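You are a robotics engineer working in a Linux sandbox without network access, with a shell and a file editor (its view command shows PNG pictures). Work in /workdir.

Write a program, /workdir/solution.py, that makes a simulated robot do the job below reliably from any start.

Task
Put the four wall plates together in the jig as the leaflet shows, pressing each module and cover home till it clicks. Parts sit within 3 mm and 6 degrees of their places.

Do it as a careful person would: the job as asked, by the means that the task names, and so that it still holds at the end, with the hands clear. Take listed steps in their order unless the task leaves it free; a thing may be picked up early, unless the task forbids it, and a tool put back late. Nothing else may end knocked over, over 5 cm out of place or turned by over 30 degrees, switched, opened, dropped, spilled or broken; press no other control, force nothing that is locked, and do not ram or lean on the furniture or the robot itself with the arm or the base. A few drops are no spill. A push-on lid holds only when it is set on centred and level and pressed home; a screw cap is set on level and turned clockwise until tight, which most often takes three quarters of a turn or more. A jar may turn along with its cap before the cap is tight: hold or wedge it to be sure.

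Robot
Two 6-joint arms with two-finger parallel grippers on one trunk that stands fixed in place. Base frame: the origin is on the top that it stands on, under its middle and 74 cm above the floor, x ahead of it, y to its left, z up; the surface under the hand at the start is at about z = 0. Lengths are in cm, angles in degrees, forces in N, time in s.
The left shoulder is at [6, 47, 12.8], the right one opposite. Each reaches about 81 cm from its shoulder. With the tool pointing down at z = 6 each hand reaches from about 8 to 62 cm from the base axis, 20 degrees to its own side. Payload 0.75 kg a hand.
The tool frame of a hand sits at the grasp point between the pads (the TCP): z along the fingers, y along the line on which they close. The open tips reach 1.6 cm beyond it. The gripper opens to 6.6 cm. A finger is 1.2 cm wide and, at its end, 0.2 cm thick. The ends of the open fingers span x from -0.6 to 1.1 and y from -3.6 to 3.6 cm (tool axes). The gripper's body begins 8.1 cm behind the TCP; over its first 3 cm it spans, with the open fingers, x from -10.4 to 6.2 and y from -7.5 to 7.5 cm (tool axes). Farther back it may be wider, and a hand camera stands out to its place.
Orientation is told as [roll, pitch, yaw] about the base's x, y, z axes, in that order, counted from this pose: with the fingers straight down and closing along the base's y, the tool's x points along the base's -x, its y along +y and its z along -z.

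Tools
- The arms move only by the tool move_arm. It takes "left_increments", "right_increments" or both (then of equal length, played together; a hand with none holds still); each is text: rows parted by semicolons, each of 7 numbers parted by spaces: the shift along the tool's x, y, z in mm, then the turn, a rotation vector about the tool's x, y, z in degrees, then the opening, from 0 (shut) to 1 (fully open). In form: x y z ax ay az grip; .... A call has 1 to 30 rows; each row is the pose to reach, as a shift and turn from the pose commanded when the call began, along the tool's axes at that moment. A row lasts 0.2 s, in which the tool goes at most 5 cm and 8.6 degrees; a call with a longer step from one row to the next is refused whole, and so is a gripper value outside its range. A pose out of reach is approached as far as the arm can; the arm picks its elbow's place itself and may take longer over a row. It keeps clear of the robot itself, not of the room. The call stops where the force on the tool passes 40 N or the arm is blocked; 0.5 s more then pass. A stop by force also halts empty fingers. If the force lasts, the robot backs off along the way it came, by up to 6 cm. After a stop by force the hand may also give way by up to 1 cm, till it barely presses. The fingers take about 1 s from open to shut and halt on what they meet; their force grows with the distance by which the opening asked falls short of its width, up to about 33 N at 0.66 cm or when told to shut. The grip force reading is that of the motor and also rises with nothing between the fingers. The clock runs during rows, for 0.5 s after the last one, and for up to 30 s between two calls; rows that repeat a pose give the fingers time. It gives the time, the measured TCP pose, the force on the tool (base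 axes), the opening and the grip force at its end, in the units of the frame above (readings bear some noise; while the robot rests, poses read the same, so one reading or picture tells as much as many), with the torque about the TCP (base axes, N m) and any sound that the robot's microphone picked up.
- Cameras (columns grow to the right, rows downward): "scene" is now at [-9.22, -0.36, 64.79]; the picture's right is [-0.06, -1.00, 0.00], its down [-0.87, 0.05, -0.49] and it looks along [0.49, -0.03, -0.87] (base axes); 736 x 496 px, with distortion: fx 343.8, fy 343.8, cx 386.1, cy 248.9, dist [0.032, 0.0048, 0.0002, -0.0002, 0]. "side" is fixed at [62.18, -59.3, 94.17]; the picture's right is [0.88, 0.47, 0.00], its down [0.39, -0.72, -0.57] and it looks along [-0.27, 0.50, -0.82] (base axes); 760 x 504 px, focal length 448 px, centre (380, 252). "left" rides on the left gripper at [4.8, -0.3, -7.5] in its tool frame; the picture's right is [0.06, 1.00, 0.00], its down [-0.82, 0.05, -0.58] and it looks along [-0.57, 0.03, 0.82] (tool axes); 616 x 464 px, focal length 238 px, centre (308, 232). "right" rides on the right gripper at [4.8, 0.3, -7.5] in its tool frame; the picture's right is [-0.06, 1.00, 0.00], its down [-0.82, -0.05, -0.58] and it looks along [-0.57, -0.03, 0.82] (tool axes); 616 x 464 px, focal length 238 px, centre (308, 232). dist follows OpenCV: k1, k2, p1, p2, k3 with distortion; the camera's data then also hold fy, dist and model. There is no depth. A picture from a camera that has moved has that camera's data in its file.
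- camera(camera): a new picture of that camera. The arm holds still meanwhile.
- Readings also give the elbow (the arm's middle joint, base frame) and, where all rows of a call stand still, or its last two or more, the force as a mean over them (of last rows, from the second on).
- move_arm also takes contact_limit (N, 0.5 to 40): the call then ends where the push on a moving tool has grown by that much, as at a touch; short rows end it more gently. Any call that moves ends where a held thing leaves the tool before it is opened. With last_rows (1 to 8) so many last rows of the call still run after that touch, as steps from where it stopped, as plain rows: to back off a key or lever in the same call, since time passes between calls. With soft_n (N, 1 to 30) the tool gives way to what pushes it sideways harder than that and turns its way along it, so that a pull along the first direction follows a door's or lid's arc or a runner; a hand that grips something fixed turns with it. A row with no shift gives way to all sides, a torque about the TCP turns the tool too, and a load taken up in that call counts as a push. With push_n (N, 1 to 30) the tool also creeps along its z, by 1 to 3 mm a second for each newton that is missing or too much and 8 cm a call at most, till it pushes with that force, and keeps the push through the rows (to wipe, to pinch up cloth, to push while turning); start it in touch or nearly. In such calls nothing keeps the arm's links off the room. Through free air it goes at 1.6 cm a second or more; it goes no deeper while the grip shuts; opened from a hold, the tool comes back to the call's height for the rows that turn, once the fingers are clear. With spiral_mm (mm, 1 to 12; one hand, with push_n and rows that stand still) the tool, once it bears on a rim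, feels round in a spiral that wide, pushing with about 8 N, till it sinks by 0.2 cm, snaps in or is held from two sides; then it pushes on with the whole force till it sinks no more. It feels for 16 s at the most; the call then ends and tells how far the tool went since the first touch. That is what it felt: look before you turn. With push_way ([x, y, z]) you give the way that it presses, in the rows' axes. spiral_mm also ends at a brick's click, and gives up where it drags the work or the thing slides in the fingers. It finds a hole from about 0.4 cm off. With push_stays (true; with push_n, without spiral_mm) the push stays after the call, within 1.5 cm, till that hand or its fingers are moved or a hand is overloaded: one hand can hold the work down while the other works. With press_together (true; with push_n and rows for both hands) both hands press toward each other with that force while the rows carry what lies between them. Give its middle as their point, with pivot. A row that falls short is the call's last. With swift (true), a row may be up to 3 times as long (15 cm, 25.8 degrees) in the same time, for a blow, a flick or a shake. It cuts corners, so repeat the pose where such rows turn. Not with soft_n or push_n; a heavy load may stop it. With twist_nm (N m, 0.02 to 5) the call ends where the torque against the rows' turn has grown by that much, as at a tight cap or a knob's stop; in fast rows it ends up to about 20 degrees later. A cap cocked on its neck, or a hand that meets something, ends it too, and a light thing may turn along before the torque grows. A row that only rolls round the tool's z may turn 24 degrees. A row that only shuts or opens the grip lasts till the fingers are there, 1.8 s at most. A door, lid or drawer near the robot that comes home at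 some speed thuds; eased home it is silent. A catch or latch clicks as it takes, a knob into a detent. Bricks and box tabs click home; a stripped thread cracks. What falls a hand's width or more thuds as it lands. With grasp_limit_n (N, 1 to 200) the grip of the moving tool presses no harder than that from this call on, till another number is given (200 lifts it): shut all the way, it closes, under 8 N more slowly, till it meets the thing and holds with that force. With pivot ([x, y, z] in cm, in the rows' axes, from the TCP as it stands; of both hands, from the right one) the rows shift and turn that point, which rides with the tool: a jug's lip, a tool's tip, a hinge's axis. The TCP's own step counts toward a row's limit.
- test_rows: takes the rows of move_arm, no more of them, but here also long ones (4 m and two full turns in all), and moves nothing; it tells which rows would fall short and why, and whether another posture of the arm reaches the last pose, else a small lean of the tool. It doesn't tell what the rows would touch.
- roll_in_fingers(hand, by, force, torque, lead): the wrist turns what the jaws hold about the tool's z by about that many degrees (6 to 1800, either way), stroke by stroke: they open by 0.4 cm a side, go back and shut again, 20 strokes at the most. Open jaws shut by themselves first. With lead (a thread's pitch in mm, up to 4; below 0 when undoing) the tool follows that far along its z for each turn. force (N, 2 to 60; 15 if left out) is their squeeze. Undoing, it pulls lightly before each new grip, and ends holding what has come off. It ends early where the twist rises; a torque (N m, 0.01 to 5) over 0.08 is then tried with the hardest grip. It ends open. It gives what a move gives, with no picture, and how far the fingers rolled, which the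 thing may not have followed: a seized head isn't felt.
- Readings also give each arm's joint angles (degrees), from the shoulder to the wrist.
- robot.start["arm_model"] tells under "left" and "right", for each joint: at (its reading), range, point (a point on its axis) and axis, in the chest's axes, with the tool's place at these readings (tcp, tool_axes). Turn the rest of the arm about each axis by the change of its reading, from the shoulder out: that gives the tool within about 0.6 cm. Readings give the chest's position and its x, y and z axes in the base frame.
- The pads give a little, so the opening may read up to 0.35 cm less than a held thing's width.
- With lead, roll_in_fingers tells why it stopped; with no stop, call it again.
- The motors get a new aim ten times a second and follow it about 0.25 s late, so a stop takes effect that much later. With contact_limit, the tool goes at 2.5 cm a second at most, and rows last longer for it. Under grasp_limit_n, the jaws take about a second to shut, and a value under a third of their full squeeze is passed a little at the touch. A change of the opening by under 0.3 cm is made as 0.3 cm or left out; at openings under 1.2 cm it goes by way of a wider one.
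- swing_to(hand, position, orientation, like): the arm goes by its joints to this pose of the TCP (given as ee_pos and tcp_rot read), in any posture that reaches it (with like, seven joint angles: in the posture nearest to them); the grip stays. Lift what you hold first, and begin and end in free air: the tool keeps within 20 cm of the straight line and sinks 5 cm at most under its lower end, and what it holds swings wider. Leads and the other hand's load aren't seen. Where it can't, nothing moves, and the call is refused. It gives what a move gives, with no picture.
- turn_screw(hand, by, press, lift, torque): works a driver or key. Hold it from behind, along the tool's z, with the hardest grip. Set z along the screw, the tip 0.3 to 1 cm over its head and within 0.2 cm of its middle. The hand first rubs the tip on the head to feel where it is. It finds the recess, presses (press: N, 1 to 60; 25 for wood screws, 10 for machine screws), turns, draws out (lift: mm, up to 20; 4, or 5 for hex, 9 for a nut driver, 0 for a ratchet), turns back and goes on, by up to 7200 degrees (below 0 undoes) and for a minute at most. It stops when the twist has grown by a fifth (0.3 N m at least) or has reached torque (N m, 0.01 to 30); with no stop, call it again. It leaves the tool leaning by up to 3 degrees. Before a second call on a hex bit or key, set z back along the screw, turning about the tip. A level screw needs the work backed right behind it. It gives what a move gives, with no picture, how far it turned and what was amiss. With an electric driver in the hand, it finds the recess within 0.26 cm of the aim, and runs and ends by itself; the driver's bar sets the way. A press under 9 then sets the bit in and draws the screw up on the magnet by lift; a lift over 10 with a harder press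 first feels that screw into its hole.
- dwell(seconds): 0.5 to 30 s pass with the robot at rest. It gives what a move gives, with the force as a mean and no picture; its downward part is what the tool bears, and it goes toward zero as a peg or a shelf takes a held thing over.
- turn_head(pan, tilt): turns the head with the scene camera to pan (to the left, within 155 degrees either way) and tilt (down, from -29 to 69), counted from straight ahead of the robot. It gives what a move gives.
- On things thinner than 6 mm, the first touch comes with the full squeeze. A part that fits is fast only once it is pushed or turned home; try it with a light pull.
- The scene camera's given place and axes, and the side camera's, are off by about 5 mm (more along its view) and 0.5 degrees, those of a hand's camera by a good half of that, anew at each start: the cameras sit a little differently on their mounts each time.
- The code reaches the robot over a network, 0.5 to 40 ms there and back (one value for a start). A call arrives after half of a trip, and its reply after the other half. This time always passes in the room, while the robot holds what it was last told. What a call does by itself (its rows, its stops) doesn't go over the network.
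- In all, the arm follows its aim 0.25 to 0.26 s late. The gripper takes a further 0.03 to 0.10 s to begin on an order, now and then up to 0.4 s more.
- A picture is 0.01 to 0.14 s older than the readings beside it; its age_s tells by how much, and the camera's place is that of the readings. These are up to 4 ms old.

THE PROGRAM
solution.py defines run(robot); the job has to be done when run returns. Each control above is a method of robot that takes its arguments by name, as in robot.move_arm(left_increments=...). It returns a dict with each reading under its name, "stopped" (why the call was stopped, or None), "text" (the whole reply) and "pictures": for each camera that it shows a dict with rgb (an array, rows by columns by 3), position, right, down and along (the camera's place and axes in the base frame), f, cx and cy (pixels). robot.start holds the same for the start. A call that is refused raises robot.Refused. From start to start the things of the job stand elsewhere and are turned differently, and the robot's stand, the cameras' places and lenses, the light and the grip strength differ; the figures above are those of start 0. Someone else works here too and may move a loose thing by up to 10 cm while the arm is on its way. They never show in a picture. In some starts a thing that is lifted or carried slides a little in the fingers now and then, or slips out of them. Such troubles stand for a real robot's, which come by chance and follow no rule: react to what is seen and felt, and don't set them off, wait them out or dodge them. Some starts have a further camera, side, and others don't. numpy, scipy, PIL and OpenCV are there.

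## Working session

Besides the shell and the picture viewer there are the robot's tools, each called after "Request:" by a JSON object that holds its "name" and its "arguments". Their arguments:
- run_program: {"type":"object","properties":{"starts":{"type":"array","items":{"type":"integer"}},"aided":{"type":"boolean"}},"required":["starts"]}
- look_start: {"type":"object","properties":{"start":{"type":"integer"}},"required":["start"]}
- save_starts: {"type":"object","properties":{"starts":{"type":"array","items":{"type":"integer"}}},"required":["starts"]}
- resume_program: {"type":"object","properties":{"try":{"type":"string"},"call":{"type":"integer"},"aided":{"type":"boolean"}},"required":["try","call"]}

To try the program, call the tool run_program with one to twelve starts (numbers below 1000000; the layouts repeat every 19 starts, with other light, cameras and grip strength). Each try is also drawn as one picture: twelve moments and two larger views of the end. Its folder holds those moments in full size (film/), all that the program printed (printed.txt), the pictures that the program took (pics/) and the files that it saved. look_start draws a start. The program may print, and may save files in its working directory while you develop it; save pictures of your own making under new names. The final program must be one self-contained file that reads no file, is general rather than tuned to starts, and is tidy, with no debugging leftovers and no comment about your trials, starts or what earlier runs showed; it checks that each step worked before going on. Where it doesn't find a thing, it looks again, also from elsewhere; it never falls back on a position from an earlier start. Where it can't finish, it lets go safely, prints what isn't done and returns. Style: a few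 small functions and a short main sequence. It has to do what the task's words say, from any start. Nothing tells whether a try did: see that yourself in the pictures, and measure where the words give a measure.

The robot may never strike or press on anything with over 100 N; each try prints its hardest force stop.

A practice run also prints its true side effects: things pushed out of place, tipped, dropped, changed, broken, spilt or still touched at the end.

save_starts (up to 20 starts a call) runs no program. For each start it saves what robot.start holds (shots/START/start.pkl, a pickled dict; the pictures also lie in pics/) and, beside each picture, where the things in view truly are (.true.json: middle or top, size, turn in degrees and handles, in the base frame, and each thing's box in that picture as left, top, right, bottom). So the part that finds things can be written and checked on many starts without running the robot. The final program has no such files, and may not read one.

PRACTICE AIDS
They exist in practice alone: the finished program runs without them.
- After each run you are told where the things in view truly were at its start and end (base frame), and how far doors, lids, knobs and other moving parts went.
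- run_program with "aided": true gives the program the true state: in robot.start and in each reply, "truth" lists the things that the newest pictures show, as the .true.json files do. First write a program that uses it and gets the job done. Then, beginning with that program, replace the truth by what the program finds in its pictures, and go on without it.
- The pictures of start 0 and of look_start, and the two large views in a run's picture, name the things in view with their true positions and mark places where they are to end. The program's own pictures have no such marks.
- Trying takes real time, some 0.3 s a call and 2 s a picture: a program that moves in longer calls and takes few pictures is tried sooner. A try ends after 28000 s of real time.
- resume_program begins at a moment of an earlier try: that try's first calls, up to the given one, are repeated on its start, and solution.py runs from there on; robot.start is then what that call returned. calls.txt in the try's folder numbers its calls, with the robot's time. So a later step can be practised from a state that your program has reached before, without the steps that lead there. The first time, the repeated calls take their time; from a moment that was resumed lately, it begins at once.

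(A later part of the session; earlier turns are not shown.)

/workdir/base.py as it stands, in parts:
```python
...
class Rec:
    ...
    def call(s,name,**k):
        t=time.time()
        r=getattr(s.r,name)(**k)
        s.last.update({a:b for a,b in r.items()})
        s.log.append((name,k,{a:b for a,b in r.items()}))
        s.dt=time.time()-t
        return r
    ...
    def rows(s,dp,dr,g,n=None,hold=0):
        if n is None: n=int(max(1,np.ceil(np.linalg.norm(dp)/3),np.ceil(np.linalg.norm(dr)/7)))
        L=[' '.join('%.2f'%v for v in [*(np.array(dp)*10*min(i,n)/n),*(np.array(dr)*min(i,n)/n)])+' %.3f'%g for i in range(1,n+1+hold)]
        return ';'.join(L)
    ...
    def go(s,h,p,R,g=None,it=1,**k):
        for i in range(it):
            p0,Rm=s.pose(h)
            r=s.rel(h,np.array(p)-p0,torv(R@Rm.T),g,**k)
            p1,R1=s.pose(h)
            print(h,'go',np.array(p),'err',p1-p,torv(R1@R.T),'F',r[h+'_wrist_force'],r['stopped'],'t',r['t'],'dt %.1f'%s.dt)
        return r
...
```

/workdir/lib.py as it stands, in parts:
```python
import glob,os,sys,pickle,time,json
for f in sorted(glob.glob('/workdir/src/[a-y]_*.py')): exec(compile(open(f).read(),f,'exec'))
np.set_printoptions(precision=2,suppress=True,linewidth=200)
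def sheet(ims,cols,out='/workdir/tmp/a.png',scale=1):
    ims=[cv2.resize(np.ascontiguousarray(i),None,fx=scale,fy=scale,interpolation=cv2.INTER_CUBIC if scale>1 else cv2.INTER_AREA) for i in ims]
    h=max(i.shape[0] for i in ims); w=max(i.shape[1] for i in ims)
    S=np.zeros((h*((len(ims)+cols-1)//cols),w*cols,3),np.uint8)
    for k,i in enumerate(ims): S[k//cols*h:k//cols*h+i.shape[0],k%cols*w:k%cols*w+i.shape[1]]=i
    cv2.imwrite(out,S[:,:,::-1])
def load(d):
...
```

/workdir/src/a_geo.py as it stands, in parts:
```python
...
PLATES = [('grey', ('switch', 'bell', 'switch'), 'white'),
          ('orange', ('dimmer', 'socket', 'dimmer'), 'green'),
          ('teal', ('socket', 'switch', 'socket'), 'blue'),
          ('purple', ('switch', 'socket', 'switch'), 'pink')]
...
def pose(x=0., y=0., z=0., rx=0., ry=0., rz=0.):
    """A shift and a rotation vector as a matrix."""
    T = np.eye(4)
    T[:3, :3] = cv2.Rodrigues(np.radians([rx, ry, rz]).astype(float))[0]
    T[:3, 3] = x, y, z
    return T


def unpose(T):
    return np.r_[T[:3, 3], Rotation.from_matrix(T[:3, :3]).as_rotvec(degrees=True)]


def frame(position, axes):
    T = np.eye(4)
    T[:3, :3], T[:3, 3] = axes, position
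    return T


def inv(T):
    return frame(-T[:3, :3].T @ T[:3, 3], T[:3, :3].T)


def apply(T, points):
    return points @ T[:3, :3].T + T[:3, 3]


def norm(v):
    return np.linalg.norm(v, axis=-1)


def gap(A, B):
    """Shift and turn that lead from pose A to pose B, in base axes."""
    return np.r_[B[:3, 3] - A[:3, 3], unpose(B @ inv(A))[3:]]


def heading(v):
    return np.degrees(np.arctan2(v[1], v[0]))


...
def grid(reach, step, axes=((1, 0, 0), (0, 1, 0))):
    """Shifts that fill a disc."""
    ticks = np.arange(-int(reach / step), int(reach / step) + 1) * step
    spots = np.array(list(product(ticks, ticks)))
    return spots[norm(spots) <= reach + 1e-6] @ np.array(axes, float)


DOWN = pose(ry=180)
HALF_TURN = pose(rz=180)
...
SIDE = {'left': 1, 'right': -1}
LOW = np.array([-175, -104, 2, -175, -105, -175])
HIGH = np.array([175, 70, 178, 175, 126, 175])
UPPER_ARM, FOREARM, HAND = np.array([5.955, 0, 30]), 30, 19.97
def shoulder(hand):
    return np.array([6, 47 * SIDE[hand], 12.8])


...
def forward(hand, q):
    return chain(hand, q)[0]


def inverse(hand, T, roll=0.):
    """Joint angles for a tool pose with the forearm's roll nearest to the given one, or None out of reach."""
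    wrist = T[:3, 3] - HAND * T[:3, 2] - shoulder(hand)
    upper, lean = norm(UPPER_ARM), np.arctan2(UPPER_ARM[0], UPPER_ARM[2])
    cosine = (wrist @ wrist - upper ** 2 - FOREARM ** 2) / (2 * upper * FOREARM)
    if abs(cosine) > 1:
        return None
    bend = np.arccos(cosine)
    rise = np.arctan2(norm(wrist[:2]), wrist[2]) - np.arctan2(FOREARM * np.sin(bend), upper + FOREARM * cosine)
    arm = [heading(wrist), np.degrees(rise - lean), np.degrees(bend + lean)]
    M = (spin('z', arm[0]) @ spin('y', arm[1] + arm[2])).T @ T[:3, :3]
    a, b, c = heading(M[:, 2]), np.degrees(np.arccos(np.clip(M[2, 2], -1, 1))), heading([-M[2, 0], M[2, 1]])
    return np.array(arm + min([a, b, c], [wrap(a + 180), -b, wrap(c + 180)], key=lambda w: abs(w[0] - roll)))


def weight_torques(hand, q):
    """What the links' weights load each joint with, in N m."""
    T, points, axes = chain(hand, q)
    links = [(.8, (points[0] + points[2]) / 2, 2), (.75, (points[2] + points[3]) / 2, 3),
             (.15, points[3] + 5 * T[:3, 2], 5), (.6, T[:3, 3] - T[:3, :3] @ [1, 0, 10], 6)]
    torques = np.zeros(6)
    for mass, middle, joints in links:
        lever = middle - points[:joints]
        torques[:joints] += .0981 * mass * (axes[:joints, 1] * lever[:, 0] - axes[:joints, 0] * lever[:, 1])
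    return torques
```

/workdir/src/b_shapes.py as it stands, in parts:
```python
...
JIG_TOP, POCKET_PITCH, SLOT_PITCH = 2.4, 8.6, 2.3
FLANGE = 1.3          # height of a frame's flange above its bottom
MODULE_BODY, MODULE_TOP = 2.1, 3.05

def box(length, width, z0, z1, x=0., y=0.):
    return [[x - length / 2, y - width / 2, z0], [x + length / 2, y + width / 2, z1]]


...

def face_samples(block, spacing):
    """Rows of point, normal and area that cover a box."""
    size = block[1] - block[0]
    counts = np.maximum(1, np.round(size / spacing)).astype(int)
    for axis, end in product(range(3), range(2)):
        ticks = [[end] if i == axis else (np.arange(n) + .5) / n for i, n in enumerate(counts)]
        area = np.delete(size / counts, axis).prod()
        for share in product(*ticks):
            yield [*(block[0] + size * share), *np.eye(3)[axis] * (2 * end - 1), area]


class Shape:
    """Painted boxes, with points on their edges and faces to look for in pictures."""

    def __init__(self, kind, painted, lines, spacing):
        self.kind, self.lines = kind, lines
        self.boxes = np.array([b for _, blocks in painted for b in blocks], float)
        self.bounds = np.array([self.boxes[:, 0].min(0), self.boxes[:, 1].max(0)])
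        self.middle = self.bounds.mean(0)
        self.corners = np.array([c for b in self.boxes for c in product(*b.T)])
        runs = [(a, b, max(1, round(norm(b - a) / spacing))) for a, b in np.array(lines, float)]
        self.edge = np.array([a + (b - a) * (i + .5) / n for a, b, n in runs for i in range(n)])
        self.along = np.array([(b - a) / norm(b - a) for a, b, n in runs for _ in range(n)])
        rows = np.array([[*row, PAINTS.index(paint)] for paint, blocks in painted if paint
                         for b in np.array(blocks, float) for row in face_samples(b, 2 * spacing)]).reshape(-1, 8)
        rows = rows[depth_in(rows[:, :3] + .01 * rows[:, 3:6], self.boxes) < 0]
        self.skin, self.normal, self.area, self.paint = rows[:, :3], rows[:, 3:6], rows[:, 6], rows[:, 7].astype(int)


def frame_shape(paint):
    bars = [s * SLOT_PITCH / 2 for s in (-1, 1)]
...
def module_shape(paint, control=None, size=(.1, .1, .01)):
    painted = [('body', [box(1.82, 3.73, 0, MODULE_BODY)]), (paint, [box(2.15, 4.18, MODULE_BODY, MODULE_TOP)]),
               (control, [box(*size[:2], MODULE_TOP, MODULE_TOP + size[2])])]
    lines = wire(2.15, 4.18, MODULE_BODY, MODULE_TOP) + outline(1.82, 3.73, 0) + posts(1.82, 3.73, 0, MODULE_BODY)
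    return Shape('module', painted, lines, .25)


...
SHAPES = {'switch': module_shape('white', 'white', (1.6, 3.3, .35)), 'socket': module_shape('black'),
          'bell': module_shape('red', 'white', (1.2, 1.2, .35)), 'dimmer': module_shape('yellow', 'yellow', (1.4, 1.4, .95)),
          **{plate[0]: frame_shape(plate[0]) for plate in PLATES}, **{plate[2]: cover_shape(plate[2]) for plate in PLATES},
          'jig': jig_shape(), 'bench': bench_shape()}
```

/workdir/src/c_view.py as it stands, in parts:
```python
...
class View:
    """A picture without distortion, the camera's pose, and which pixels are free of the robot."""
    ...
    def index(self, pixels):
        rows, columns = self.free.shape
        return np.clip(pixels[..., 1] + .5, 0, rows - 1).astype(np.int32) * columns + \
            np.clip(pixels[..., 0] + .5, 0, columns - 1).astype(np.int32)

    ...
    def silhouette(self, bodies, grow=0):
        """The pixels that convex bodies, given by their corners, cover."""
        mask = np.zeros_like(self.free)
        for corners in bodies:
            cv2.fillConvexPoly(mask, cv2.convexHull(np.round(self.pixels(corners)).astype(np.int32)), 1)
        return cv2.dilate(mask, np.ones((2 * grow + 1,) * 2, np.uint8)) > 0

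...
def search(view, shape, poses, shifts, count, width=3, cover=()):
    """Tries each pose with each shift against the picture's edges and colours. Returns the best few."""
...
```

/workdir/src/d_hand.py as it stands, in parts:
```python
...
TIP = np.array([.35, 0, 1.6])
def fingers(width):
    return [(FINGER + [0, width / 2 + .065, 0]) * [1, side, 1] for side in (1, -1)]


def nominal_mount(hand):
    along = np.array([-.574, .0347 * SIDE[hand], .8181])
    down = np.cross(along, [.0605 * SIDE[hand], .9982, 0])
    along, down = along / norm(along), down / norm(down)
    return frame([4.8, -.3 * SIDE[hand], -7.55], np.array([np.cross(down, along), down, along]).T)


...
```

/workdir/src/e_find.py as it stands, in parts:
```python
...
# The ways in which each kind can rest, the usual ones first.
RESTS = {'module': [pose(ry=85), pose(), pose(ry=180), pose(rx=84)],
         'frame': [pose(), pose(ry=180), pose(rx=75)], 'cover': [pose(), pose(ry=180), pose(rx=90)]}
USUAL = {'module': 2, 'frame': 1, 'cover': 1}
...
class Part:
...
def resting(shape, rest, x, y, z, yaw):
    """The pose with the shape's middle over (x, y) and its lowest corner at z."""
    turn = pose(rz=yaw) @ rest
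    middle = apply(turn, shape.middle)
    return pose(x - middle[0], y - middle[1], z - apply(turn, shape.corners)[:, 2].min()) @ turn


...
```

Request:
{"name": "run_program", "arguments": {"starts": [1901,1902], "aided": true}}

```text
start 1901: the program ran to its end; ended at 9 s after 452 calls; force stops 0; side effects: none; picture: runs/006_start1901/film.png
truly, at the start (base frame, cm): grey module frame middle [20.1, 25.5, 1.0], turned -1.0 degrees; orange module frame middle [46.5, 23.5, 1.0], turned -92.0 degrees; teal module frame middle [31.5, 27.1, 1.0], turned -95.0 degrees; purple module frame middle [35.0, 37.4, 1.0], turned -10.0 degrees; white switch module middle [44.7, 8.7, 1.1], turned -147.0 degrees; red bell module middle [43.6, 2.1, 1.1], turned -26.0 degrees; white switch module middle [17.1, 8.2, 1.1], turned -169.0 degrees; white cover plate middle [41.8, -37.2, 1.8], turned -90.0 degrees; yellow dimmer module middle [45.0, -10.1, 1.1], turned -90.0 degrees; black socket module middle [38.6, -27.0, 1.1], turned 33.0 degrees; yellow dimmer module middle [25.5, -28.4, 1.1], turned -124.0 degrees; green cover plate middle [13.9, -26.3, 0.6], turned -94.0 degrees; black socket module middle [43.6, 15.5, 1.1], turned -4.0 degrees; white switch module middle [32.2, 16.2, 1.1], turned -137.0 degrees; black socket module middle [49.7, 41.3, 1.1], turned 17.0 degrees; blue cover plate middle [46.5, -45.7, 1.8], turned -90.0 degrees
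truly, at the end (base frame, cm): grey module frame middle [20.1, 25.5, 1.0], turned -1.0 degrees; orange module frame middle [46.5, 23.5, 1.0], turned -92.0 degrees; teal module frame middle [31.5, 27.1, 1.0], turned -95.0 degrees; purple module frame middle [35.0, 37.4, 1.0], turned -10.0 degrees; white switch module middle [44.7, 8.7, 1.1], turned -147.0 degrees; red bell module middle [43.6, 2.1, 1.1], turned -26.0 degrees; white switch module middle [17.1, 8.2, 1.1], turned -169.0 degrees; white cover plate middle [41.8, -37.2, 1.8], turned -90.0 degrees; yellow dimmer module middle [45.0, -10.1, 1.1], turned -90.0 degrees; black socket module middle [38.6, -27.0, 1.1], turned 33.0 degrees; yellow dimmer module middle [25.5, -28.4, 1.1], turned -124.0 degrees; green cover plate middle [13.9, -26.3, 0.6], turned -94.0 degrees; black socket module middle [43.6, 15.5, 1.1], turned -4.0 degrees; white switch module middle [32.2, 16.2, 1.1], turned -137.0 degrees; black socket module middle [49.7, 41.3, 1.1], turned 17.0 degrees; blue cover plate middle [46.5, -45.7, 1.8], turned -90.0 degrees

start 1902: the program ran to its end; ended at 20 s after 452 calls; force stops 0; side effects: none; picture: runs/006_start1902/film.png
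truly, at the start (base frame, cm): grey module frame middle [27.7, 34.2, 1.0], turned 63.0 degrees; orange module frame middle [44.7, 24.9, 1.0], turned 13.0 degrees; teal module frame middle [21.6, 23.0, 1.0], turned 78.0 degrees; purple module frame middle [47.4, 42.3, 1.0], turned 80.0 degrees; white switch module middle [47.4, -26.3, 1.1], turned -143.0 degrees; red bell module middle [17.0, -22.9, 1.1], turned 50.0 degrees; white switch module middle [16.6, 12.7, 1.1], turned -169.0 degrees; white cover plate middle [46.3, -34.4, 1.8], turned -90.0 degrees; yellow dimmer module middle [36.1, -26.2, 1.1], turned 83.0 degrees; black socket module middle [39.6, -3.9, 1.1], turned -157.0 degrees; yellow dimmer module middle [30.2, -28.4, 1.1], turned -11.0 degrees; green cover plate middle [31.5, -36.5, 1.8], turned -90.0 degrees; black socket module middle [40.6, -12.3, 1.1], turned -38.0 degrees; white switch module middle [41.8, 14.8, 1.1], turned 102.0 degrees; black socket module middle [37.2, 36.2, 1.1], turned 24.0 degrees; blue cover plate middle [42.8, -47.0, 1.8], turned -38.0 degrees
truly, at the end (base frame, cm): grey module frame middle [27.7, 34.2, 1.0], turned 63.0 degrees; orange module frame middle [44.7, 24.9, 1.0], turned 13.0 degrees; teal module frame middle [21.6, 23.0, 1.0], turned 78.0 degrees; purple module frame middle [47.4, 42.3, 1.0], turned 80.0 degrees; white switch module middle [47.4, -26.3, 1.1], turned -143.0 degrees; red bell module middle [17.0, -22.9, 1.1], turned 50.0 degrees; white switch module middle [16.6, 12.7, 1.1], turned -169.0 degrees; white cover plate middle [46.3, -34.4, 1.8], turned -90.0 degrees; yellow dimmer module middle [36.1, -26.2, 1.1], turned 83.0 degrees; black socket module middle [39.6, -3.9, 1.1],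 turned -157.0 degrees; yellow dimmer module middle [30.2, -28.4, 1.1], turned -11.0 degrees; green cover plate middle [31.5, -36.5, 1.8], turned -90.0 degrees; black socket module middle [40.6, -12.3, 1.1], turned -38.0 degrees; white switch module middle [41.8, 14.8, 1.1], turned 102.0 degrees; black socket module middle [37.2, 36.2, 1.1], turned 24.0 degrees; blue cover plate middle [42.8, -47.0, 1.8], turned -38.0 degrees
```

```bash
cd /workdir; cat > /tmp/s11.py <<'E'
import sys,re; sys.path.insert(0,'/workdir')
from lib import *
O=sum([pickle.load(open(f,'rb')) for f in glob.glob('runs/006_*/keep.pkl')],[]); rows=[]; im=np.full((420,1200,3),255,np.uint8)
from collections import Counter
print(Counter(re.sub(r'[-\d.]+','#',t)[:90] for p,R,t in O).most_common(6))
for p,R,t in O:
    body='body' in t; short='short' in t
    if short and not body: continue
    w=p-19.97*R[:,2]; rows.append((p,R,w,body)); cv2.circle(im,(int(800-w[1]*12),int(380-w[0]*12)),3,(255,0,0) if body else (0,150,0),-1 if w[2]>19 else 1)
    if body and w[0]>19.5: print(p,w,re.search(r'short by [\d.]+',t).group())
for y in range(-60,31,10): cv2.putText(im,str(y),(800-y*12,410),0,.4,(0,0,0))
for x in range(0,30,5): cv2.putText(im,str(x),(2,380-x*12),0,.4,(0,0,0)); im[380-x*12,::5]=0
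im2=np.full((420,1200,3),255,np.uint8)
for p,R,w,body in rows: cv2.circle(im2,(int(600-w[1]*9),int(380-w[0]*12)),3,(255,0,0) if body else (0,150,0),-1 if w[2]>19 else 1)
for y in range(-60,31,10): cv2.putText(im2,str(y),(600-y*9,410),0,.4,(0,0,0))
for x in range(0,30,5): cv2.putText(im2,str(x),(2,380-x*12),0,.4,(0,0,0)); im2[380-x*12,::5]=0
sheet([im2],1); pickle.dump(rows,open('tmp/keep.pkl','wb'))
E
python3 /tmp/s11.py
```

```text
[("right hand would fall short: row # (row #: the arm would meet the robot's body; short by #", 431), ('every row is in reach', 339), ('right hand would fall short: row # (row #: joint # at its end (# is at the shoulder); shor', 124), ("right hand would fall short: row # (row #: the arm can't take that pose from this posture;", 6)]
[ 21.51 -47.08   2.  ] [ 19.64 -63.33  13.45] short by 5.4
[ 17.71 -45.62   9.  ] [ 22.55 -32.36  23.12] short by 4.4
[  7.54 -45.79   2.  ] [ 23.24 -41.21  13.45] short by 13.3
[ 12.91 -48.34   9.  ] [ 22.76 -46.66  26.29] short by 9.5
[ 21.91 -47.44   2.  ] [ 21.91 -47.44  21.97] short by 4.6
[ 17.44 -43.33   2.  ] [ 24.43 -50.47  19.29] short by 5.5
[ 15.68 -48.75   2.  ] [ 22.85 -55.71  19.29] short by 8.4
[ 21.87 -49.18   2.  ] [ 21.87 -49.18  21.97] short by 5.1
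[ 21.26 -47.81   2.  ] [ 23.31 -31.58  13.45] short by 2.6
[ 13.03 -37.45   4.  ] [ 19.93 -44.67  21.29] short by 5.8
[ 14.27 -41.68   9.  ] [ 23.43 -37.71  26.29] short by 3.2
[ 14.27 -41.07   2.  ] [ 24.25 -41.42  19.29] short by 7.5
[ 10.58 -29.72   4.  ] [ 23.87 -39.26  15.45] short by 2.8
[ 13.06 -44.46   2.  ] [ 21.53 -30.47  13.45] short by 6.9
[ 21.43 -48.64   2.  ] [ 21.43 -48.64  21.97] short by 5.6
[ 16.01 -41.96   2.  ] [ 22.94 -29.66  16.12] short by 2.9
[ 16.87 -47.97   2.  ] [ 20.87 -38.82  19.29] short by 6.3
[ 10.06 -45.8    2.  ] [ 23.3  -40.87  16.12] short by 10.7
[ 10.97 -36.44   2.  ] [ 24.71 -33.19  16.12] short by 4.7
[ 21.62 -47.47   2.  ] [ 25.41 -51.    21.29] short by 2.3
[ 14.21 -45.35   2.  ] [ 20.21 -30.13  13.45] short by 7.1
[ 19.74 -43.75   2.  ] [ 19.74 -43.75  21.97] short by 5.0
[ 13.27 -40.31   9.  ] [ 25.33 -29.25  20.45] short by 2.9
[ 18.08 -40.68   4.  ] [ 24.51 -55.73  15.45] short by 4.1
[ 20.53 -42.03   2.  ] [ 25.37 -50.76  19.29] short by 2.9
[ 19.75 -44.73   4.  ] [ 24.6  -46.5   23.29] short by 0.8
[ 12.55 -38.31   2.  ] [ 22.46 -39.51  19.29] short by 6.1
[  8.18 -45.2    9.  ] [ 21.69 -49.31  23.12] short by 12.4
[ 22.2  -43.08   4.  ] [ 22.2  -43.08  23.97] short by 1.5
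[ 22.05 -46.89   2.  ] [ 22.05 -46.89  21.97] short by 4.4
[ 13.27 -47.3    2.  ] [ 24.67 -55.64  16.12] short by 10.1
[ 10.86 -46.23   9.  ] [ 25.58 -39.1   20.45] short by 8.6
[ 13.99 -47.41   4.  ] [ 23.74 -49.57  21.29] short by 8.2
[ 17.81 -40.37   4.  ] [ 25.43 -46.82  21.29] short by 4.3
[ 22.02 -37.01   2.  ] [ 25.37 -50.73  16.12] short by 1.0
[ 15.09 -47.28   4.  ] [ 20.15 -38.67  21.29] short by 6.9
```

View /workdir/tmp/a.png

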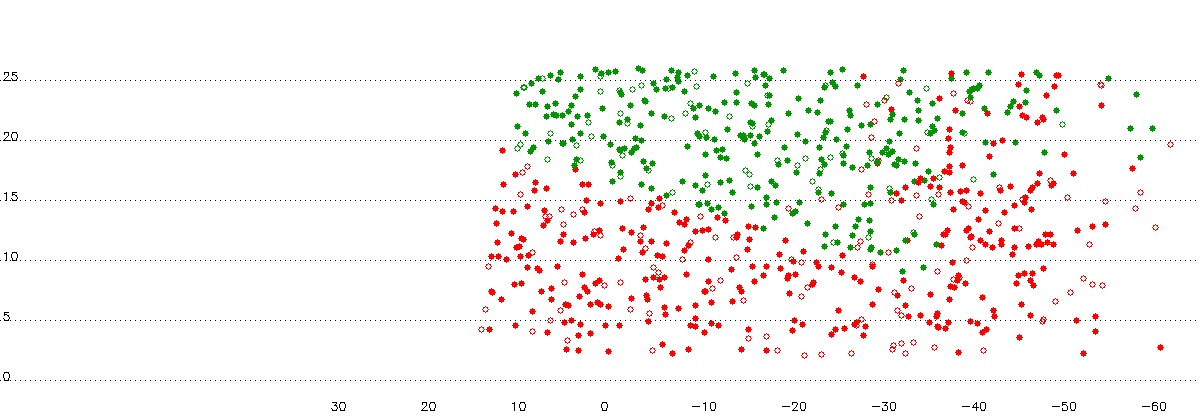

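```bash
cd /workdir; cat > /tmp/s12.py <<'E'
import sys,re; sys.path.insert(0,'/workdir')
from lib import *
rows=pickle.load(open('tmp/keep.pkl','rb')); S=shoulder('right')
F=np.array([[heading(w-S),norm((p-S)[:2]),norm((w-S)[:2]),norm(p[:2]),p[2],norm(((p+w)/2-S)[:2]),b] for p,R,w,b in rows]); b=F[:,6]>0
for a in (76,76.5,77,77.5,78,79): m=(F[:,1]>24)&(F[:,3]>16); print(a,'missed',(m&b&(F[:,0]<a)).sum(),'wasted',(m&~b&(F[:,0]>=a)).sum())
m=(F[:,0]<76.5)
for r in (18,19,20,20.5,21,22): print(r,'missed',(m&b&(F[:,1]>r)).sum(),'wasted',(m&~b&(F[:,1]<=r)).sum())
print(F[m&b&(F[:,1]>20.5)]); print(F[m&~b&(F[:,1]<19.5)][:12]); print(np.sort(F[~b,3])[:6])
E
python3 /tmp/s12.py
```

```text
76 missed 5 wasted 15
76.5 missed 5 wasted 7
77 missed 5 wasted 1
77.5 missed 6 wasted 0
78 missed 12 wasted 0
79 missed 20 wasted 0
18 missed 19 wasted 20
19 missed 12 wasted 30
20 missed 10 wasted 48
20.5 missed 9 wasted 56
21 missed 8 wasted 61
22 missed 7 wasted 72
[[ 36.22  26.24  10.93  32.71   9.    18.36   1.  ]
 [ 14.58  26.31  10.4   45.44   2.    18.26   1.  ]
 [-15.82  24.36  11.04  49.16   2.    17.05   1.  ]
 [-28.    20.58  10.47  50.32   4.    14.72   1.  ]
 [ 21.42  23.86   7.58  44.72   4.    15.7    1.  ]
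 [ 48.    21.63   7.51  37.25   4.    14.57   1.  ]
 [ 16.52  23.14  13.18  48.37   4.    18.15   1.  ]
 [ 35.49  24.2   10.43  37.02   2.    17.25   1.  ]
 [ 44.63  25.85  13.35  46.88   4.    19.32   1.  ]]
[[ 75.22  16.21  19.77  35.14   9.    17.9    0.  ]
 [ 18.2   18.95  18.96  52.47   9.    18.78   0.  ]
 [ 71.56  17.84  31.91  32.88   2.    24.87   0.  ]
 [ 55.9   18.62  26.33  29.26   4.    21.68   0.  ]
 [ 72.94  17.14  11.57  41.13   9.    13.74   0.  ]
 [ 55.46  13.79  23.76  38.64   4.    18.77   0.  ]
 [ 69.49  18.12  18.12  32.47   2.    18.12   0.  ]
 [ 43.19  18.92  21.56  31.6    2.    19.66   0.  ]
 [-38.62  18.56  19.12  55.24   4.    18.17   0.  ]
 [ 48.3   18.6   18.6   37.87   2.    18.6    0.  ]
 [ 64.74  15.18  27.74  39.54   2.    21.22   0.  ]
 [ 14.61  19.14  19.14  48.78   2.    19.14   0.  ]]
[7.79 8.26 8.71 9.   9.32 9.37]
```

```bash
cd /workdir; python3 - <<'E'
s=open('src/a_geo.py').read()
a=s.index('def inverse(hand, T, roll=0.):'); b=s.index('def weight_torques')
s=s[:a]+'''def wrist_of(hand, T):
    """The wrist's place from the shoulder, for one tool pose or many."""
    return T[..., :3, 3] - HAND * T[..., :3, 2] - shoulder(hand)


def inverse(hand, T):
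    """Joint angles for one tool pose or many, with the elbow up; beyond its reach the arm is stretched."""
    wrist = wrist_of(hand, T)
    upper, lean = norm(UPPER_ARM), np.arctan2(UPPER_ARM[0], UPPER_ARM[2])
    cosine = np.clip((norm(wrist) ** 2 - upper ** 2 - FOREARM ** 2) / (2 * upper * FOREARM), -1, 1)
    bend, waist = np.arccos(cosine), np.arctan2(wrist[..., 1], wrist[..., 0])
    rise = np.arctan2(norm(wrist[..., :2]), wrist[..., 2]) - np.arctan2(FOREARM * np.sin(bend), upper + FOREARM * cosine)
    cw, sw, cp, sp = np.cos(waist), np.sin(waist), np.cos(rise + bend), np.sin(rise + bend)
    fore = np.stack([cw * cp, sw * cp, -sp, -sw, cw, 0 * cw, cw * sp, sw * sp, cp], -1).reshape(*cw.shape, 3, 3)
    M = fore @ T[..., :3, :3]
    return np.degrees(np.stack([waist, rise - lean, bend + lean, np.arctan2(M[..., 1, 2], M[..., 0, 2]),
                                np.arccos(np.clip(M[..., 2, 2], -1, 1)), np.arctan2(M[..., 2, 1], -M[..., 2, 0])], -1))


def strain(hand, T):
    """How awkward tool poses are for an arm: 0 when easy, infinite when it can't take them or rise from them."""
    q, wrist = inverse(hand, T), wrist_of(hand, T)
    stretch = norm(wrist + [0, 0, 1] * np.maximum(0, 7.5 - T[..., 2:3, 3]))
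    from_foot = [norm(p[..., :2]) for p in (wrist, wrist + HAND / 2 * T[..., :3, 2], wrist + HAND * T[..., :3, 2])]
    possible = ((q > LOW) & (q < HIGH)).all(-1) & (stretch < 59.9) & (-SIDE[hand] * q[..., 0] < 76) & \\
        (from_foot[0] > 12) & (from_foot[1] > 15) & (from_foot[2] > 12.5)
    cost = .4 * np.maximum(0, stretch - 57) + .5 * np.maximum(0, 20 - np.minimum(from_foot[1], from_foot[0] + 4)) + \\
        .3 * np.maximum(0, -SIDE[hand] * q[..., 0] - 73) + .04 * np.maximum(0, 25 - q[..., 4]) + abs(q[..., 3]) / 200
    return np.where(possible, cost, np.inf)


'''+s[b:]
s=s.replace('''LOW = np.array([-175, -104, 2, -175, -105, -175])
HIGH = np.array([175, 70, 178, 175, 126, 175])''','''LOW = np.array([-100, -95, 5, -105, 12, -164])
HIGH = np.array([100, 66, 172, 105, 119, 164])''').replace('''DOWN = pose(ry=180)''','''def raised(T, height):
    return pose(z=height) @ T


DOWN = pose(ry=180)''')
open('src/a_geo.py','w').write(s)
s=open('src/b_shapes.py').read()
a=s.index('def face_samples'); b=s.index('class Shape')
s=s[:a]+'''def face_samples(block, spacing):
    """Rows of point, normal and area that cover a box."""
    size, rows = block[1] - block[0], []
    counts = np.maximum(1, np.round(size / spacing)).astype(int)
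    for axis, end in product(range(3), range(2)):
        ticks = [[end] if i == axis else (np.arange(n) + .5) / n for i, n in enumerate(counts)]
        points = block[0] + size * np.stack(np.meshgrid(*ticks), -1).reshape(-1, 3)
        facing = [*np.eye(3)[axis] * (2 * end - 1), np.delete(size / counts, axis).prod()]
        rows.append(np.c_[points, np.tile(facing, (len(points), 1))])
    return np.concatenate(rows)


'''+s[b:]
s=s.replace('''rows[:, 7].astype(int)

''','''rows[:, 7].astype(int)
        self.cloud = np.concatenate([face_samples(b, .13)[:, :3] for b in self.boxes])

''').replace("MODULE_BODY, MODULE_TOP = 2.1, 3.05","MODULE_BODY, MODULE_TOP = 2.1, 3.05").replace("2.15, 4.18","2.18, 4.18")
open('src/b_shapes.py','w').write(s)
E
cat >> src/d_hand.py <<'E'


class Arm:
    """One arm: knows how its readings err, and moves so as to make up for the joints' sag and friction."""
    USUAL_OFFSETS, OFFSET_SPREAD = np.array([0, -.9, 1.1, 0, 0, 0]), np.array([1.3, .6, .5, 3.2, 1.4, 2.4])
    FLEX = np.array([0, .06, -.15, 0, 0, 0])

    def __init__(self, cell, hand):
        self.cell, self.hand = cell, hand
        self.offsets, self.mount = self.USUAL_OFFSETS, nominal_mount(hand)
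        self.command, self.synced, self.grip = self.read, False, 1.

    @property
    def read(self):
        turn = Rotation.from_euler('xyz', self.cell.reading[self.hand + '_tcp_rot'], degrees=True).as_matrix()
        return frame(self.cell.reading[self.hand + '_ee_pos'], turn) @ DOWN

    @property
    def width(self):
        return self.cell.reading[self.hand + '_width']

    @property
    def joints(self):
        return inverse(self.hand, self.read)

    @property
    def tool(self):
        """Where the tool truly is."""
        return forward(self.hand, self.joints + self.bias(self.joints))

    def bias(self, q):
        return self.offsets + self.FLEX * weight_torques(self.hand, q)

    def joints_for(self, T):
        q = inverse(self.hand, T)
        return q - self.bias(q)

    def lag(self, q, way):
        """By how much the joints come to rest off their command, having moved this way (-1 to 1)."""
        load = weight_torques(self.hand, q)
        sag = np.array([0, .12, -.16, 0, 0, 0]) + np.array([0, .152, .217, .8, 1, 0]) * load
        return sag - way * np.array([.23, .2 + .08 * abs(load[1]), .51, .18, .14, .38])

    def rows(self, poses):
        steps = [unpose(inv(self.command) @ T) * [10, 10, 10, 1, 1, 1] for T in poses]
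        return {self.hand + '_increments': ';'.join(' '.join(f'{v:.3f}' for v in [*s, self.grip]) for s in steps)}

    def send(self, poses, **options):
        """Plays commanded poses, putting in more where a step would be too long. Returns the last reply."""
        fine, last = [], self.command
        for T in poses:
            step = unpose(inv(last) @ T)
            count = int(max(norm(step[:3]) / 4.5, norm(step[3:]) / 8)) + 1
            fine += [last @ pose(*step * (i + 1) / count) for i in range(count)]
            last = T
        while fine:
            count = min(30, 1 + sum(norm(unpose(inv(self.command) @ T)[3:]) < 160 for T in fine[1:20]) + 10 * (len(fine) <= 30))
            chunk, fine = fine[:count], fine[count:]
            reply = self.cell.call('move_arm', **self.rows(chunk), **options)
            self.command = chunk[-1]
            if reply['stopped']:
                self.command, self.synced = self.read, False
                break
        return reply

    def follow(self, path, **options):
        """Goes along joint readings, first taking up the joints' slack."""
        start = self.joints
        way = np.clip((path[-1] - start) / .1, -1, 1)
        return self.send([forward(self.hand, q - self.lag(q, way)) for q in [start, *path]], **options)

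    def slide(self, T, step=1.5, **options):
        """Goes straight to a true pose, by so many cm a row."""
        start = self.tool
        way = unpose(inv(start) @ T)
        count = int(max(norm(way[:3]) / step, norm(way[3:]) / (4 * step))) + 1
        return self.follow([self.joints_for(start @ pose(*way * (i + 1) / count)) for i in range(count)], **options)

    def servo(self, T, within, tries=4):
        """Goes to a true pose and corrects until the fingertips are this near to their place."""
        for _ in range(tries):
            reply = self.slide(T)
            miss = apply(T, TIP) - apply(self.tool, TIP)
            if reply['stopped'] or (norm(miss[:2]) < within and abs(miss[2]) < 2 * within):
                break
        return reply

    def swing(self, T):
        """Goes to a true pose by an absolute order, which also makes the commanded pose known again."""
        q = self.joints_for(T)
        q = q - self.lag(q, np.clip((q - self.joints) / .1, -1, 1))
        T = forward(self.hand, q)
        like = np.insert(q * ([-1, 1, 1, -1, 1, -1] if self.hand == 'left' else 1), 2, 0)
        turn = Rotation.from_matrix((T @ DOWN)[:3, :3]).as_euler('xyz', degrees=True)
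        reply = self.cell.call('swing_to', hand=self.hand, position=T[:3, 3].tolist(), orientation=turn.tolist(), like=like.tolist())
        self.command, self.synced = (self.read, False) if reply['stopped'] else (T, True)

    def route(self, T):
        """Joint readings on the way to a true pose."""
        start, end = self.joints, self.joints_for(T)
        samples = [forward(self.hand, start + (end - start) * s) for s in np.linspace(0, 1, 9)]
        steps = np.array([gap(a, b) for a, b in zip(samples, samples[1:])])
        count = int(8 * max(norm(steps[:, :3]).max() / 4, norm(steps[:, 3:]).max() / 7.3)) + 1
        return [start + (end - start) * (i + 1) / count for i in range(count)]

    def meets_itself(self, poses):
        """Asks the robot whether its own body is in the way of these true poses."""
        route = self.route(poses[0])
        path = route[::-3][::-1][-25:] + [self.joints_for(T) for T in poses[1:]]
        return 'body' in self.cell.call('test_rows', **self.rows([forward(self.hand, q) for q in path]))['text']

    def set_width(self, width):
        self.grip = float(np.clip(width / 6.6, 0, 1))
        return self.send([self.command] * 2)

    def look(self):
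        picture, tool = self.cell.picture(self.hand), self.tool
        view = View(picture, tool @ self.mount)
        view.free[view.silhouette([apply(tool, f) for f in fingers(self.width)], 3)] = 0
        return view
E
cat > src/f_plan.py <<'E'


# ---------------------------------------------------------------- planning a pick and a place

def finger_points(width):
    rises = np.array([0, .4, .8, 1.2, 1.7, 2.3, 3, 3.8, 5, 6.5])
    points = [[x, width / 2 + y, 1.6 - r] for r in rises for x, y in (
        (-.12 - .38 * r, .2 + .42 * r), (.35 - .1 * r, .2 + .47 * r), (.81 + .2 * r, .2 + .47 * r), (.35, .1 + .1 * r))]
    return np.r_[points, np.array(points) * [1, -1, 1]]


HAND_POINTS = np.array([*product((3.5, 6.4), (-2, 0, 2), (-7.2, -9, -11)), *product((-11, -8, -5), (-2.2, 0, 2.2), (-8.6, -12.5)),
                        *product((-3, 0, 3), (-7.5, -5.5, -3.5, 3.5, 5.5, 7.5), (-8.1, -12)), *product((-4, 4), (-3.5, 3.5), (-16, -21))])


def spread(poses, points):
    """The points in each of many poses."""
    return points @ poses[..., :3, :3].swapaxes(-1, -2) + poses[..., None, :3, 3]


class Terrain:
    """The heights of the bench, the leaflets and some parts, on a grid."""
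    CELL, CORNER, SIZE = .2, np.array([-10, -80]), np.array([400, 800])

    def __init__(self, jig, parts):
        x, y = ((np.arange(n) + .5) * self.CELL + c - j for n, c, j in zip(self.SIZE, self.CORNER, jig[:2, 3]))
        self.heights = (np.clip(.3 + 1.7 * (x - 23.7), 0, 24)[:, None] * (abs(y) < 44)).astype(np.float32)
        for shape, T in [(SHAPES['bench'], jig)] + [(p.shape, p.T) for p in parts]:
            cloud = apply(T, shape.cloud)
            np.maximum.at(self.heights, self.cells(cloud), cloud[:, 2])
        self.grown = {0: self.heights}

    def cells(self, points):
        at = np.clip(((points[..., :2] - self.CORNER) / self.CELL).astype(int), 0, self.SIZE - 1)
        return at[..., 0], at[..., 1]

    def above(self, points, margin):
        """How far the lowest of each set of points is above all that lies within the margin."""
        reach = round(margin / self.CELL)
        if reach not in self.grown:
            self.grown[reach] = cv2.dilate(self.heights, cv2.getStructuringElement(cv2.MORPH_ELLIPSE, (2 * reach + 1,) * 2))
        return (points[..., 2] - self.grown[reach][self.cells(points)]).min(-1)

    def tightness(self, tools, width):
        """A cost for how near the hand comes to things; infinite where it would touch them."""
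        tips = spread(tools, finger_points(width))
        clear = [self.above(tips, margin) > 0 for margin in (.8, .4, .2, 0)]
        body = self.above(spread(tools, HAND_POINTS), 1)
        return np.select(clear, (0, .5, 1.5, 3), np.inf) + np.where(body > .5, .6 * np.maximum(0, 2 - body), np.inf)


class Hold:
    """A way to grip a kind of part: the frame's y is the line between the fingers, its origin the grip's middle."""

    def __init__(self, T, width, depths, cost, final=False):
        self.T, self.width, self.depths, self.cost, self.final = T, width, depths, cost, final


def holds_of(shape):
    if shape.kind == 'module':
        face, height = (MODULE_BODY + MODULE_TOP) / 2, shape.bounds[1, 2]
        return [Hold(pose(z=face), 4.18, (.4, -.35), 0, True), Hold(pose(z=height / 2, rx=90), height, (.4, -.35), 2),
                Hold(pose(z=face, rz=90), 2.18, (.4,), 2)]
    z, width, depths = (1.65, 5.2, (.5,)) if shape.kind == 'frame' else (.6, 6, (.3, -.1))
    return [Hold(pose(x, 0, z), width, depths, .5 * abs(x), x == 0) for x in (0, -1.5, 1.5, -3, 3)]


class Pick:
    def __init__(self, hand, hold, tool, opening, cost, part):
        self.hand, self.hold, self.tool, self.opening, self.cost = hand, hold, tool, opening, cost
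        self.grasp = inv(part.T) @ tool
        self.final = hold.final and self.grasp[2, 2] < -.995


def picks_of(part, fixed, terrain):
    """All the ways in which either hand can take the part, the best first."""
    picks = []
    for hold in holds_of(part.shape):
        middle = part.T @ hold.T
        if abs(middle[2, 1]) > .35:
            continue
        down = np.array([0, 0, -1]) + middle[2, 1] * middle[:3, 1]
        down /= norm(down)
        own = -part.T[:3, 2]
        down = own if hold.final and own @ down > .94 else down
        ways = list(product((1, -1), hold.depths, range(-40, 41, 10)))
        tools = np.array([frame(middle[:3, 3] + depth * down, np.c_[np.cross(way * middle[:3, 1], down), way * middle[:3, 1], down])
                          @ pose(ry=pitch) @ pose(*-TIP) for way, depth, pitch in ways])
        base = np.array([hold.cost + 1.5 * (depth < 0) + abs(pitch) / 60 for _, depth, pitch in ways])
        openings = np.minimum(6.6, hold.width + np.array([1.2, .6]))
        room = np.array([np.minimum(terrain.tightness(tools, w), 8 + fixed.tightness(tools, w)) + i for i, w in enumerate(openings)])
        for hand in SIDE:
            costs = base + room.min(0) + strain(hand, tools)
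            picks += [Pick(hand, hold, tools[i], openings[room[:, i].argmin()], costs[i], part) for i in np.flatnonzero(costs < np.inf)]
    return sorted(picks, key=lambda p: p.cost)


def seat_tool(goal, grasp):
    """The tool's pose that puts the part at its goal, either way round, with the camera on the robot's side."""
    return min((goal @ turn @ grasp for turn in (np.eye(4), HALF_TURN)), key=lambda T: T[0, 0])


def final_grasp(shape):
    hold = holds_of(shape)[0]
    return hold.T @ DOWN @ pose(z=hold.depths[0]) @ pose(*-TIP)


def seating_hands(shape, goal):
    return [hand for hand in SIDE if strain(hand, raised(seat_tool(goal, final_grasp(shape)), 0)) < np.inf]


class Planner:
    """Chooses how to take a part and, unless it can go straight into the jig, where to set it down on the way."""

    def __init__(self, jig, seated, others, shape, goal):
        self.jig, self.shape, self.goal = jig, shape, goal
        self.fixed, self.terrain = Terrain(jig, seated), Terrain(jig, seated + others)
        self.hands = seating_hands(shape, goal)
        self.sites = {}

    def spots(self):
        """Rows of x, y, z and yaw on the table, and on the jig between its pockets."""
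        jig = self.jig
        table = product(np.arange(13, jig[0, 3] + 21, 2.5), np.arange(-40, 41, 2.5) + jig[1, 3], [0], range(0, 360, 15))
        offsets = (-4, 0, 4) if self.shape.kind == 'module' else (0,)
        on_jig = [(*apply(jig, np.array([x, k * POCKET_PITCH, JIG_TOP])), yaw + 90 * (self.shape.kind == 'module'))
                  for x, k, yaw in product(offsets, (-1, 0, 1), (0, 180))]
        return np.array([*table, *on_jig])

    def free_sites(self, rest):
        """Frames on the table in which the part could rest so, and what each costs."""
        if rest not in self.sites:
            x, y, z, yaw = self.spots().T
            sites = np.tile(np.eye(4), (len(x), 1, 1))
            sites[:, :3, :3], sites[:, :3, 3] = Rotation.from_euler('z', yaw[:, None], degrees=True).as_matrix(), np.c_[x, y, z]
            home = resting(self.shape, RESTS[self.shape.kind][rest], 0, 0, 0, 0)
            skin = spread(sites @ home, self.shape.skin[::4])
            clear = [self.terrain.above(skin, margin) > -.1 for margin in (2.4, 1.2, .4)]
            cost = np.select(clear, (0, .7, 2), np.inf) + norm(sites[:, :2, 3] - self.goal[:2, 3]) / 40 + .5 * (z > 0)
            self.sites[rest] = sites[cost < np.inf], cost[cost < np.inf], home
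        return self.sites[rest]

    @cached_property
    def ready_sites(self):
        """Sites from which the part, face up, can be taken straight into the jig."""
        sites, cost, home = self.free_sites(0)
        tools = [sites @ home @ turn @ final_grasp(self.shape) for turn in (np.eye(4), HALF_TURN)]
        reach = np.min([strain(hand, T) for hand in self.hands for T in tools], 0)
        sites, cost, tool = sites[reach < np.inf], (cost + reach)[reach < np.inf], tools[0][reach < np.inf]
        cost = cost + self.terrain.tightness(tool, min(6.6, holds_of(self.shape)[0].width + 1.2))
        return sites[cost < np.inf], cost[cost < np.inf], home

    def places(self, pick, sites, costs, home, leans, count):
        """The cheapest few of cost, tool pose and outcome for setting the held part down at one of the sites."""
        found, axis = [], home[:3, :3] @ pick.grasp[:3, 1]
        if abs(axis[2]) > .2 or not len(sites):
            return found
        for lean, extra in leans:
            held = resting(self.shape, pose(0, 0, 0, *lean * axis) @ home, 0, 0, 0, 0)
            tools = sites @ held @ pick.grasp
            if tools[0, 2, 2] > -.05:
                continue
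            cost = pick.cost + costs + extra + strain(pick.hand, tools)
            best = np.argsort(cost)[:min(600, np.sum(cost < np.inf))]
            cost = cost[best] + self.terrain.tightness(tools[best], min(6.6, pick.hold.width + 1.2))
            found += [(cost[i], tools[best[i]], sites[best[i]] @ home) for i in np.argsort(cost)[:count] if cost[i] < np.inf]
        return sorted(found, key=lambda f: f[0])[:count]

    def ready_places(self, pick, count=1):
        """Places that leave the part ready; it may be let go leaning, so that it falls upright."""
        leans = ((8, 1), (15, 3)) if self.shape.kind == 'module' else ((30, 10), (50, 14))
        return self.places(pick, *self.ready_sites, [(0, 0)] + [(s * a, c) for a, c in leans for s in (1, -1)], count)

    def short_plans(self, part, most=40):
        """Plans of cost, pick, tool pose and outcome that seat the part, or make it ready, in one go."""
        picks = picks_of(part, self.fixed, self.terrain)
        plans = [(p.cost + strain(p.hand, seat_tool(self.goal, p.grasp)), p, None, None) for p in picks if p.final and p.hand in self.hands]
        for pick in picks[:most]:
            if not plans or min(p[0] for p in plans) > pick.cost + HANDLING:
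                plans += [(cost + HANDLING, pick, *rest) for cost, *rest in self.ready_places(pick)]
        return sorted((p for p in plans if p[0] < np.inf), key=lambda p: p[0]), picks

    def plans(self, part):
        """All plans, the best first; where the short ones are poor, also those that set the part down twice."""
        plans, picks = self.short_plans(part)
        if plans and plans[0][0] < 2.2 * HANDLING:
            return plans
        steps = []
        for pick, rest in product(picks[:1] + picks[2:30:5], range(USUAL[self.shape.kind])):
            leans = ((0, 0),) if rest else ((0, 0), (8, 1), (-8, 1))
            options = self.places(pick, *self.free_sites(rest), leans, 200)
            turns = {}
            for option in options:
                turns.setdefault(round(heading(option[2][:3, 1]) / 60), option)
            steps += [(cost, pick, tool, outcome) for cost, tool, outcome in turns.values()]
        for cost, pick, tool, outcome in sorted(steps, key=lambda s: s[0])[:16]:
            then = self.short_plans(Part(part.name, outcome), 16)[0]
            if then:
                plans.append((cost + HANDLING + then[0][0], pick, tool, outcome))
        return sorted(plans, key=lambda p: p[0])


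HANDLING = 7
E
sed -i "s/RESTS = {'module': \[pose(ry=85), pose(), /RESTS = {'module': [pose(), pose(ry=85), /" src/e_find.py
cat >> src/e_find.py <<'E'


def goal_of(jig, pocket, kind, row=0):
    """Where a part belongs; pockets count from the left, rows from the far side."""
    seat = JIG_TOP - FLANGE
    x, z = {'frame': (0, seat), 'module': ((1 - row) * SLOT_PITCH, seat + 2 - MODULE_BODY), 'cover': (0, JIG_TOP)}[kind]
    return jig @ pose(x, (1.5 - pocket) * POCKET_PITCH, z)


def steps():
    """The leaflet's steps; each is a list of the part's name, its pocket and its row."""
    return [[(plate[0], i, 0) for i, plate in enumerate(PLATES)],
            *([(plate[1][row], i, row) for i, plate in enumerate(PLATES)] for row in range(3)),
            [(plate[2], i, 0) for i, plate in enumerate(PLATES)]]
E
cat > /tmp/s13.py <<'E'
import sys; sys.path.insert(0,'/workdir')
from lib import *
L=pickle.load(open('tmp/layouts.pkl','rb'))
for s in (map(int,sys.argv[1:]) if sys.argv[1:] else L):
    jig,P=L[s]; loose=[Part(n,T) for n,T in P]; seated=[]; t=time.time(); out=[]; n=0
    for step in steps():
        for name,pocket,row in step:
            goal=goal_of(jig,pocket,SHAPES[name].kind,row); c=[p for p in loose if p.name==name]
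            if not c: continue
            part=min(c,key=lambda p:norm(p.middle-goal[:3,3])); loose.remove(part); pl=Planner(jig,seated,loose,part.shape,goal); w=name[:3]+':'
            for k in range(4):
                plans=pl.plans(part)
                if not plans: w+='NONE(%d,%d)'%tuple(part.middle[:2]); break
                cost,pick,tool,outcome=plans[0]; n+=1; w+=pick.hand[0]+('%.0f'%pick.cost if pick.cost>3 else '')
                if tool is None: break
                if sys.argv[1:]: print(name,part.middle,pick.hand,'cost %.1f %.1f'%(cost,pick.cost),'tilt %.0f -> %.0f'%(np.degrees(np.arccos(-pick.tool[2,2])),np.degrees(np.arccos(-tool[2,2]))),outcome[:3,3],inverse(pick.hand,tool).round())
                w+='^' if outcome[2,3]>2 else ''; part.T=outcome
            part.T=goal; seated.append(part); out.append(w)
    print(s,n,'%.0fs'%(time.time()-t),' '.join(out))
E
python3 /tmp/s9.py >/dev/null; python3 /tmp/s13.py 1902; python3 /tmp/s13.py
```

```text
teal [21.51 23.14  1.  ] left cost 8.7 0.6 tilt 30 -> 30 [ 15.5 -14.    0. ] [-74.  45.  63. -27.  53.  59.]
purple [47.22 42.41  1.  ] left cost 8.8 0.3 tilt 20 -> 20 [15.5 -9.   0. ] [-73.  46.  59. -21.  71.  83.]
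switch [41.82 15.01  1.05] left cost 9.2 1.7 tilt 40 -> 45 [33.  18.5  0. ] [-46.  48.  63.  -1. 114.  -1.]
dimmer [ 36.16 -26.36   1.08] right cost 18.4 2.9 tilt 21 -> 21 [44.    1.77  0.91] [55. 48. 56. -5. 56. 28.]
dimmer [43.    3.5   1.08] left cost 8.2 0.6 tilt 30 -> 55 [35.5 16.   0. ] [-34.  54.  56. -30. 116. 145.]
socket [ 40.63 -12.33   1.04] right cost 18.4 2.0 tilt 5 -> 5 [ 44.52 -11.5    0.91] [ 43.  41.  66.   3.  76. -48.]
socket [ 43.   -11.5    1.04] right cost 9.1 0.4 tilt 20 -> 65 [ 18.  -16.5   0. ] [  36.   13.  151.  103.   60. -162.]
bell [ 17.05 -23.02   1.05] right cost 8.4 0.8 tilt 30 -> 55 [45.5 13.5  0. ] [ 51.  55.  54.  48.  26. -59.]
socket [39.58 -3.8   1.04] right cost 18.3 2.7 tilt 11 -> 11 [43.   -3.02  0.91] [52. 47. 57. -5. 66. 55.]
socket [43.   -1.5   1.04] left cost 8.3 0.6 tilt 30 -> 55 [30.5 18.5  0. ] [-39.  47.  71. -21. 114. 157.]
switch [47.81 -6.79  1.05] right cost 8.5 0.9 tilt 30 -> 55 [ 43.  -21.5   0. ] [ 49.  55.  54. -36. 113. 138.]
switch [16.55 12.9   1.05] left cost 11.3 2.6 tilt 30 -> 47 [30.5 18.5  0. ] [-48.  47.  65.  -2. 114.  -3.]
dimmer [ 30.23 -28.51   1.08] right cost 8.9 1.3 tilt 30 -> 55 [43.  -6.5  0. ] [  29.   46.   72.   58.   75. -114.]
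socket [37.18 36.34  1.04] left cost 8.3 0.6 tilt 30 -> 55 [ 43.  -11.5   0. ] [-48.  53.  58. -60.  39.  81.]
switch [ 47.48 -26.38   1.05] right cost 8.4 0.9 tilt 40 -> 45 [ 15.5 -19.    0. ] [73. 31. 96. -2. 98. -2.]
white [ 46.72 -34.76   1.4 ] right cost 8.4 0.9 tilt 30 -> 30 [43.  6.  0.] [ 49.  51.  55.  24.  53. 127.]
1902 36 20s gre:l ora:l tea:lr pur:lr swi:ll dim:rll soc:rrr swi:r bel:rl soc:rll swi:rr soc:r swi:ll dim:rr soc:lr swi:rr whi:rl gre:r blu:r pin:r
1901 35 7s gre:l ora:l tea:lr pur:lr swi:ll dim:rr soc:rr swi:rr bel:rl soc:ll swi:rr soc:r5r swi:ll dim:rr soc:lr swi:lr whi:rl gre:r blu:r pin:r
1902 36 20s gre:l ora:l tea:lr pur:lr swi:ll dim:rll soc:rrr swi:r bel:rl soc:rll swi:rr soc:r swi:ll dim:rr soc:lr swi:rr whi:rl gre:r blu:r pin:r
1903 39 20s gre:l ora:l tea:l pur:lr swi:l5l dim:rrl soc:rl swi:r4rr bel:rl soc:ll swi:ll soc:lr swi:ll dim:lll soc:lr swi:llr whi:rl gre:rl blu:r pin:r
1904 37 13s gre:l ora:l tea:lr pur:lr swi:ll dim:rr soc:lrr swi:rr bel:rl soc:ll swi:rr soc:rr swi:ll dim:rl soc:lr swi:rrr whi:rl gre:r blu:r pin:r
1905 36 9s gre:l ora:l tea:lr pur:lr swi:rl dim:rr soc:lrr swi:rr bel:rl soc:ll swi:rr soc:rr swi:ll dim:rl soc:lr swi:rr whi:rl gre:r blu:r pin:r
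1906 36 9s gre:l ora:l tea:lr pur:lr swi:ll dim:ll soc:rlr swi:rr bel:rl soc:rl swi:rr soc:lr swi:ll dim:rl soc:lr swi:rr whi:rl gre:r blu:r pin:r
1907 36 13s gre:l ora:l tea:lr pur:lr swi:ll dim:r soc:r^r swi:rr bel:rl soc:ll swi:rrr soc:rr swi:lll dim:rl soc:lr swi:rr whi:rl gre:r blu:r pin:r
1908 34 9s gre:l ora:l tea:r^r pur:lr swi:ll dim:r4rr soc:r4r swi:rr soc:rr swi:rr soc:lr swi:ll dim:rr soc:lr swi:lr whi:rl gre:r blu:r pin:r
1909 31 5s gre:l ora:l tea:l pur:lr swi:ll dim:r soc:lr swi:rr bel:ll soc:ll swi:l soc:rr swi:ll dim:rl soc:lr swi:r whi:rl gre:r blu:r pin:r
1910 36 9s gre:l ora:l tea:lr pur:lr swi:ll dim:rl soc:lrr swi:rr bel:rl soc:r swi:rr soc:rr swi:ll dim:rl soc:lr swi:lrr whi:rl gre:r blu:r pin:r
```

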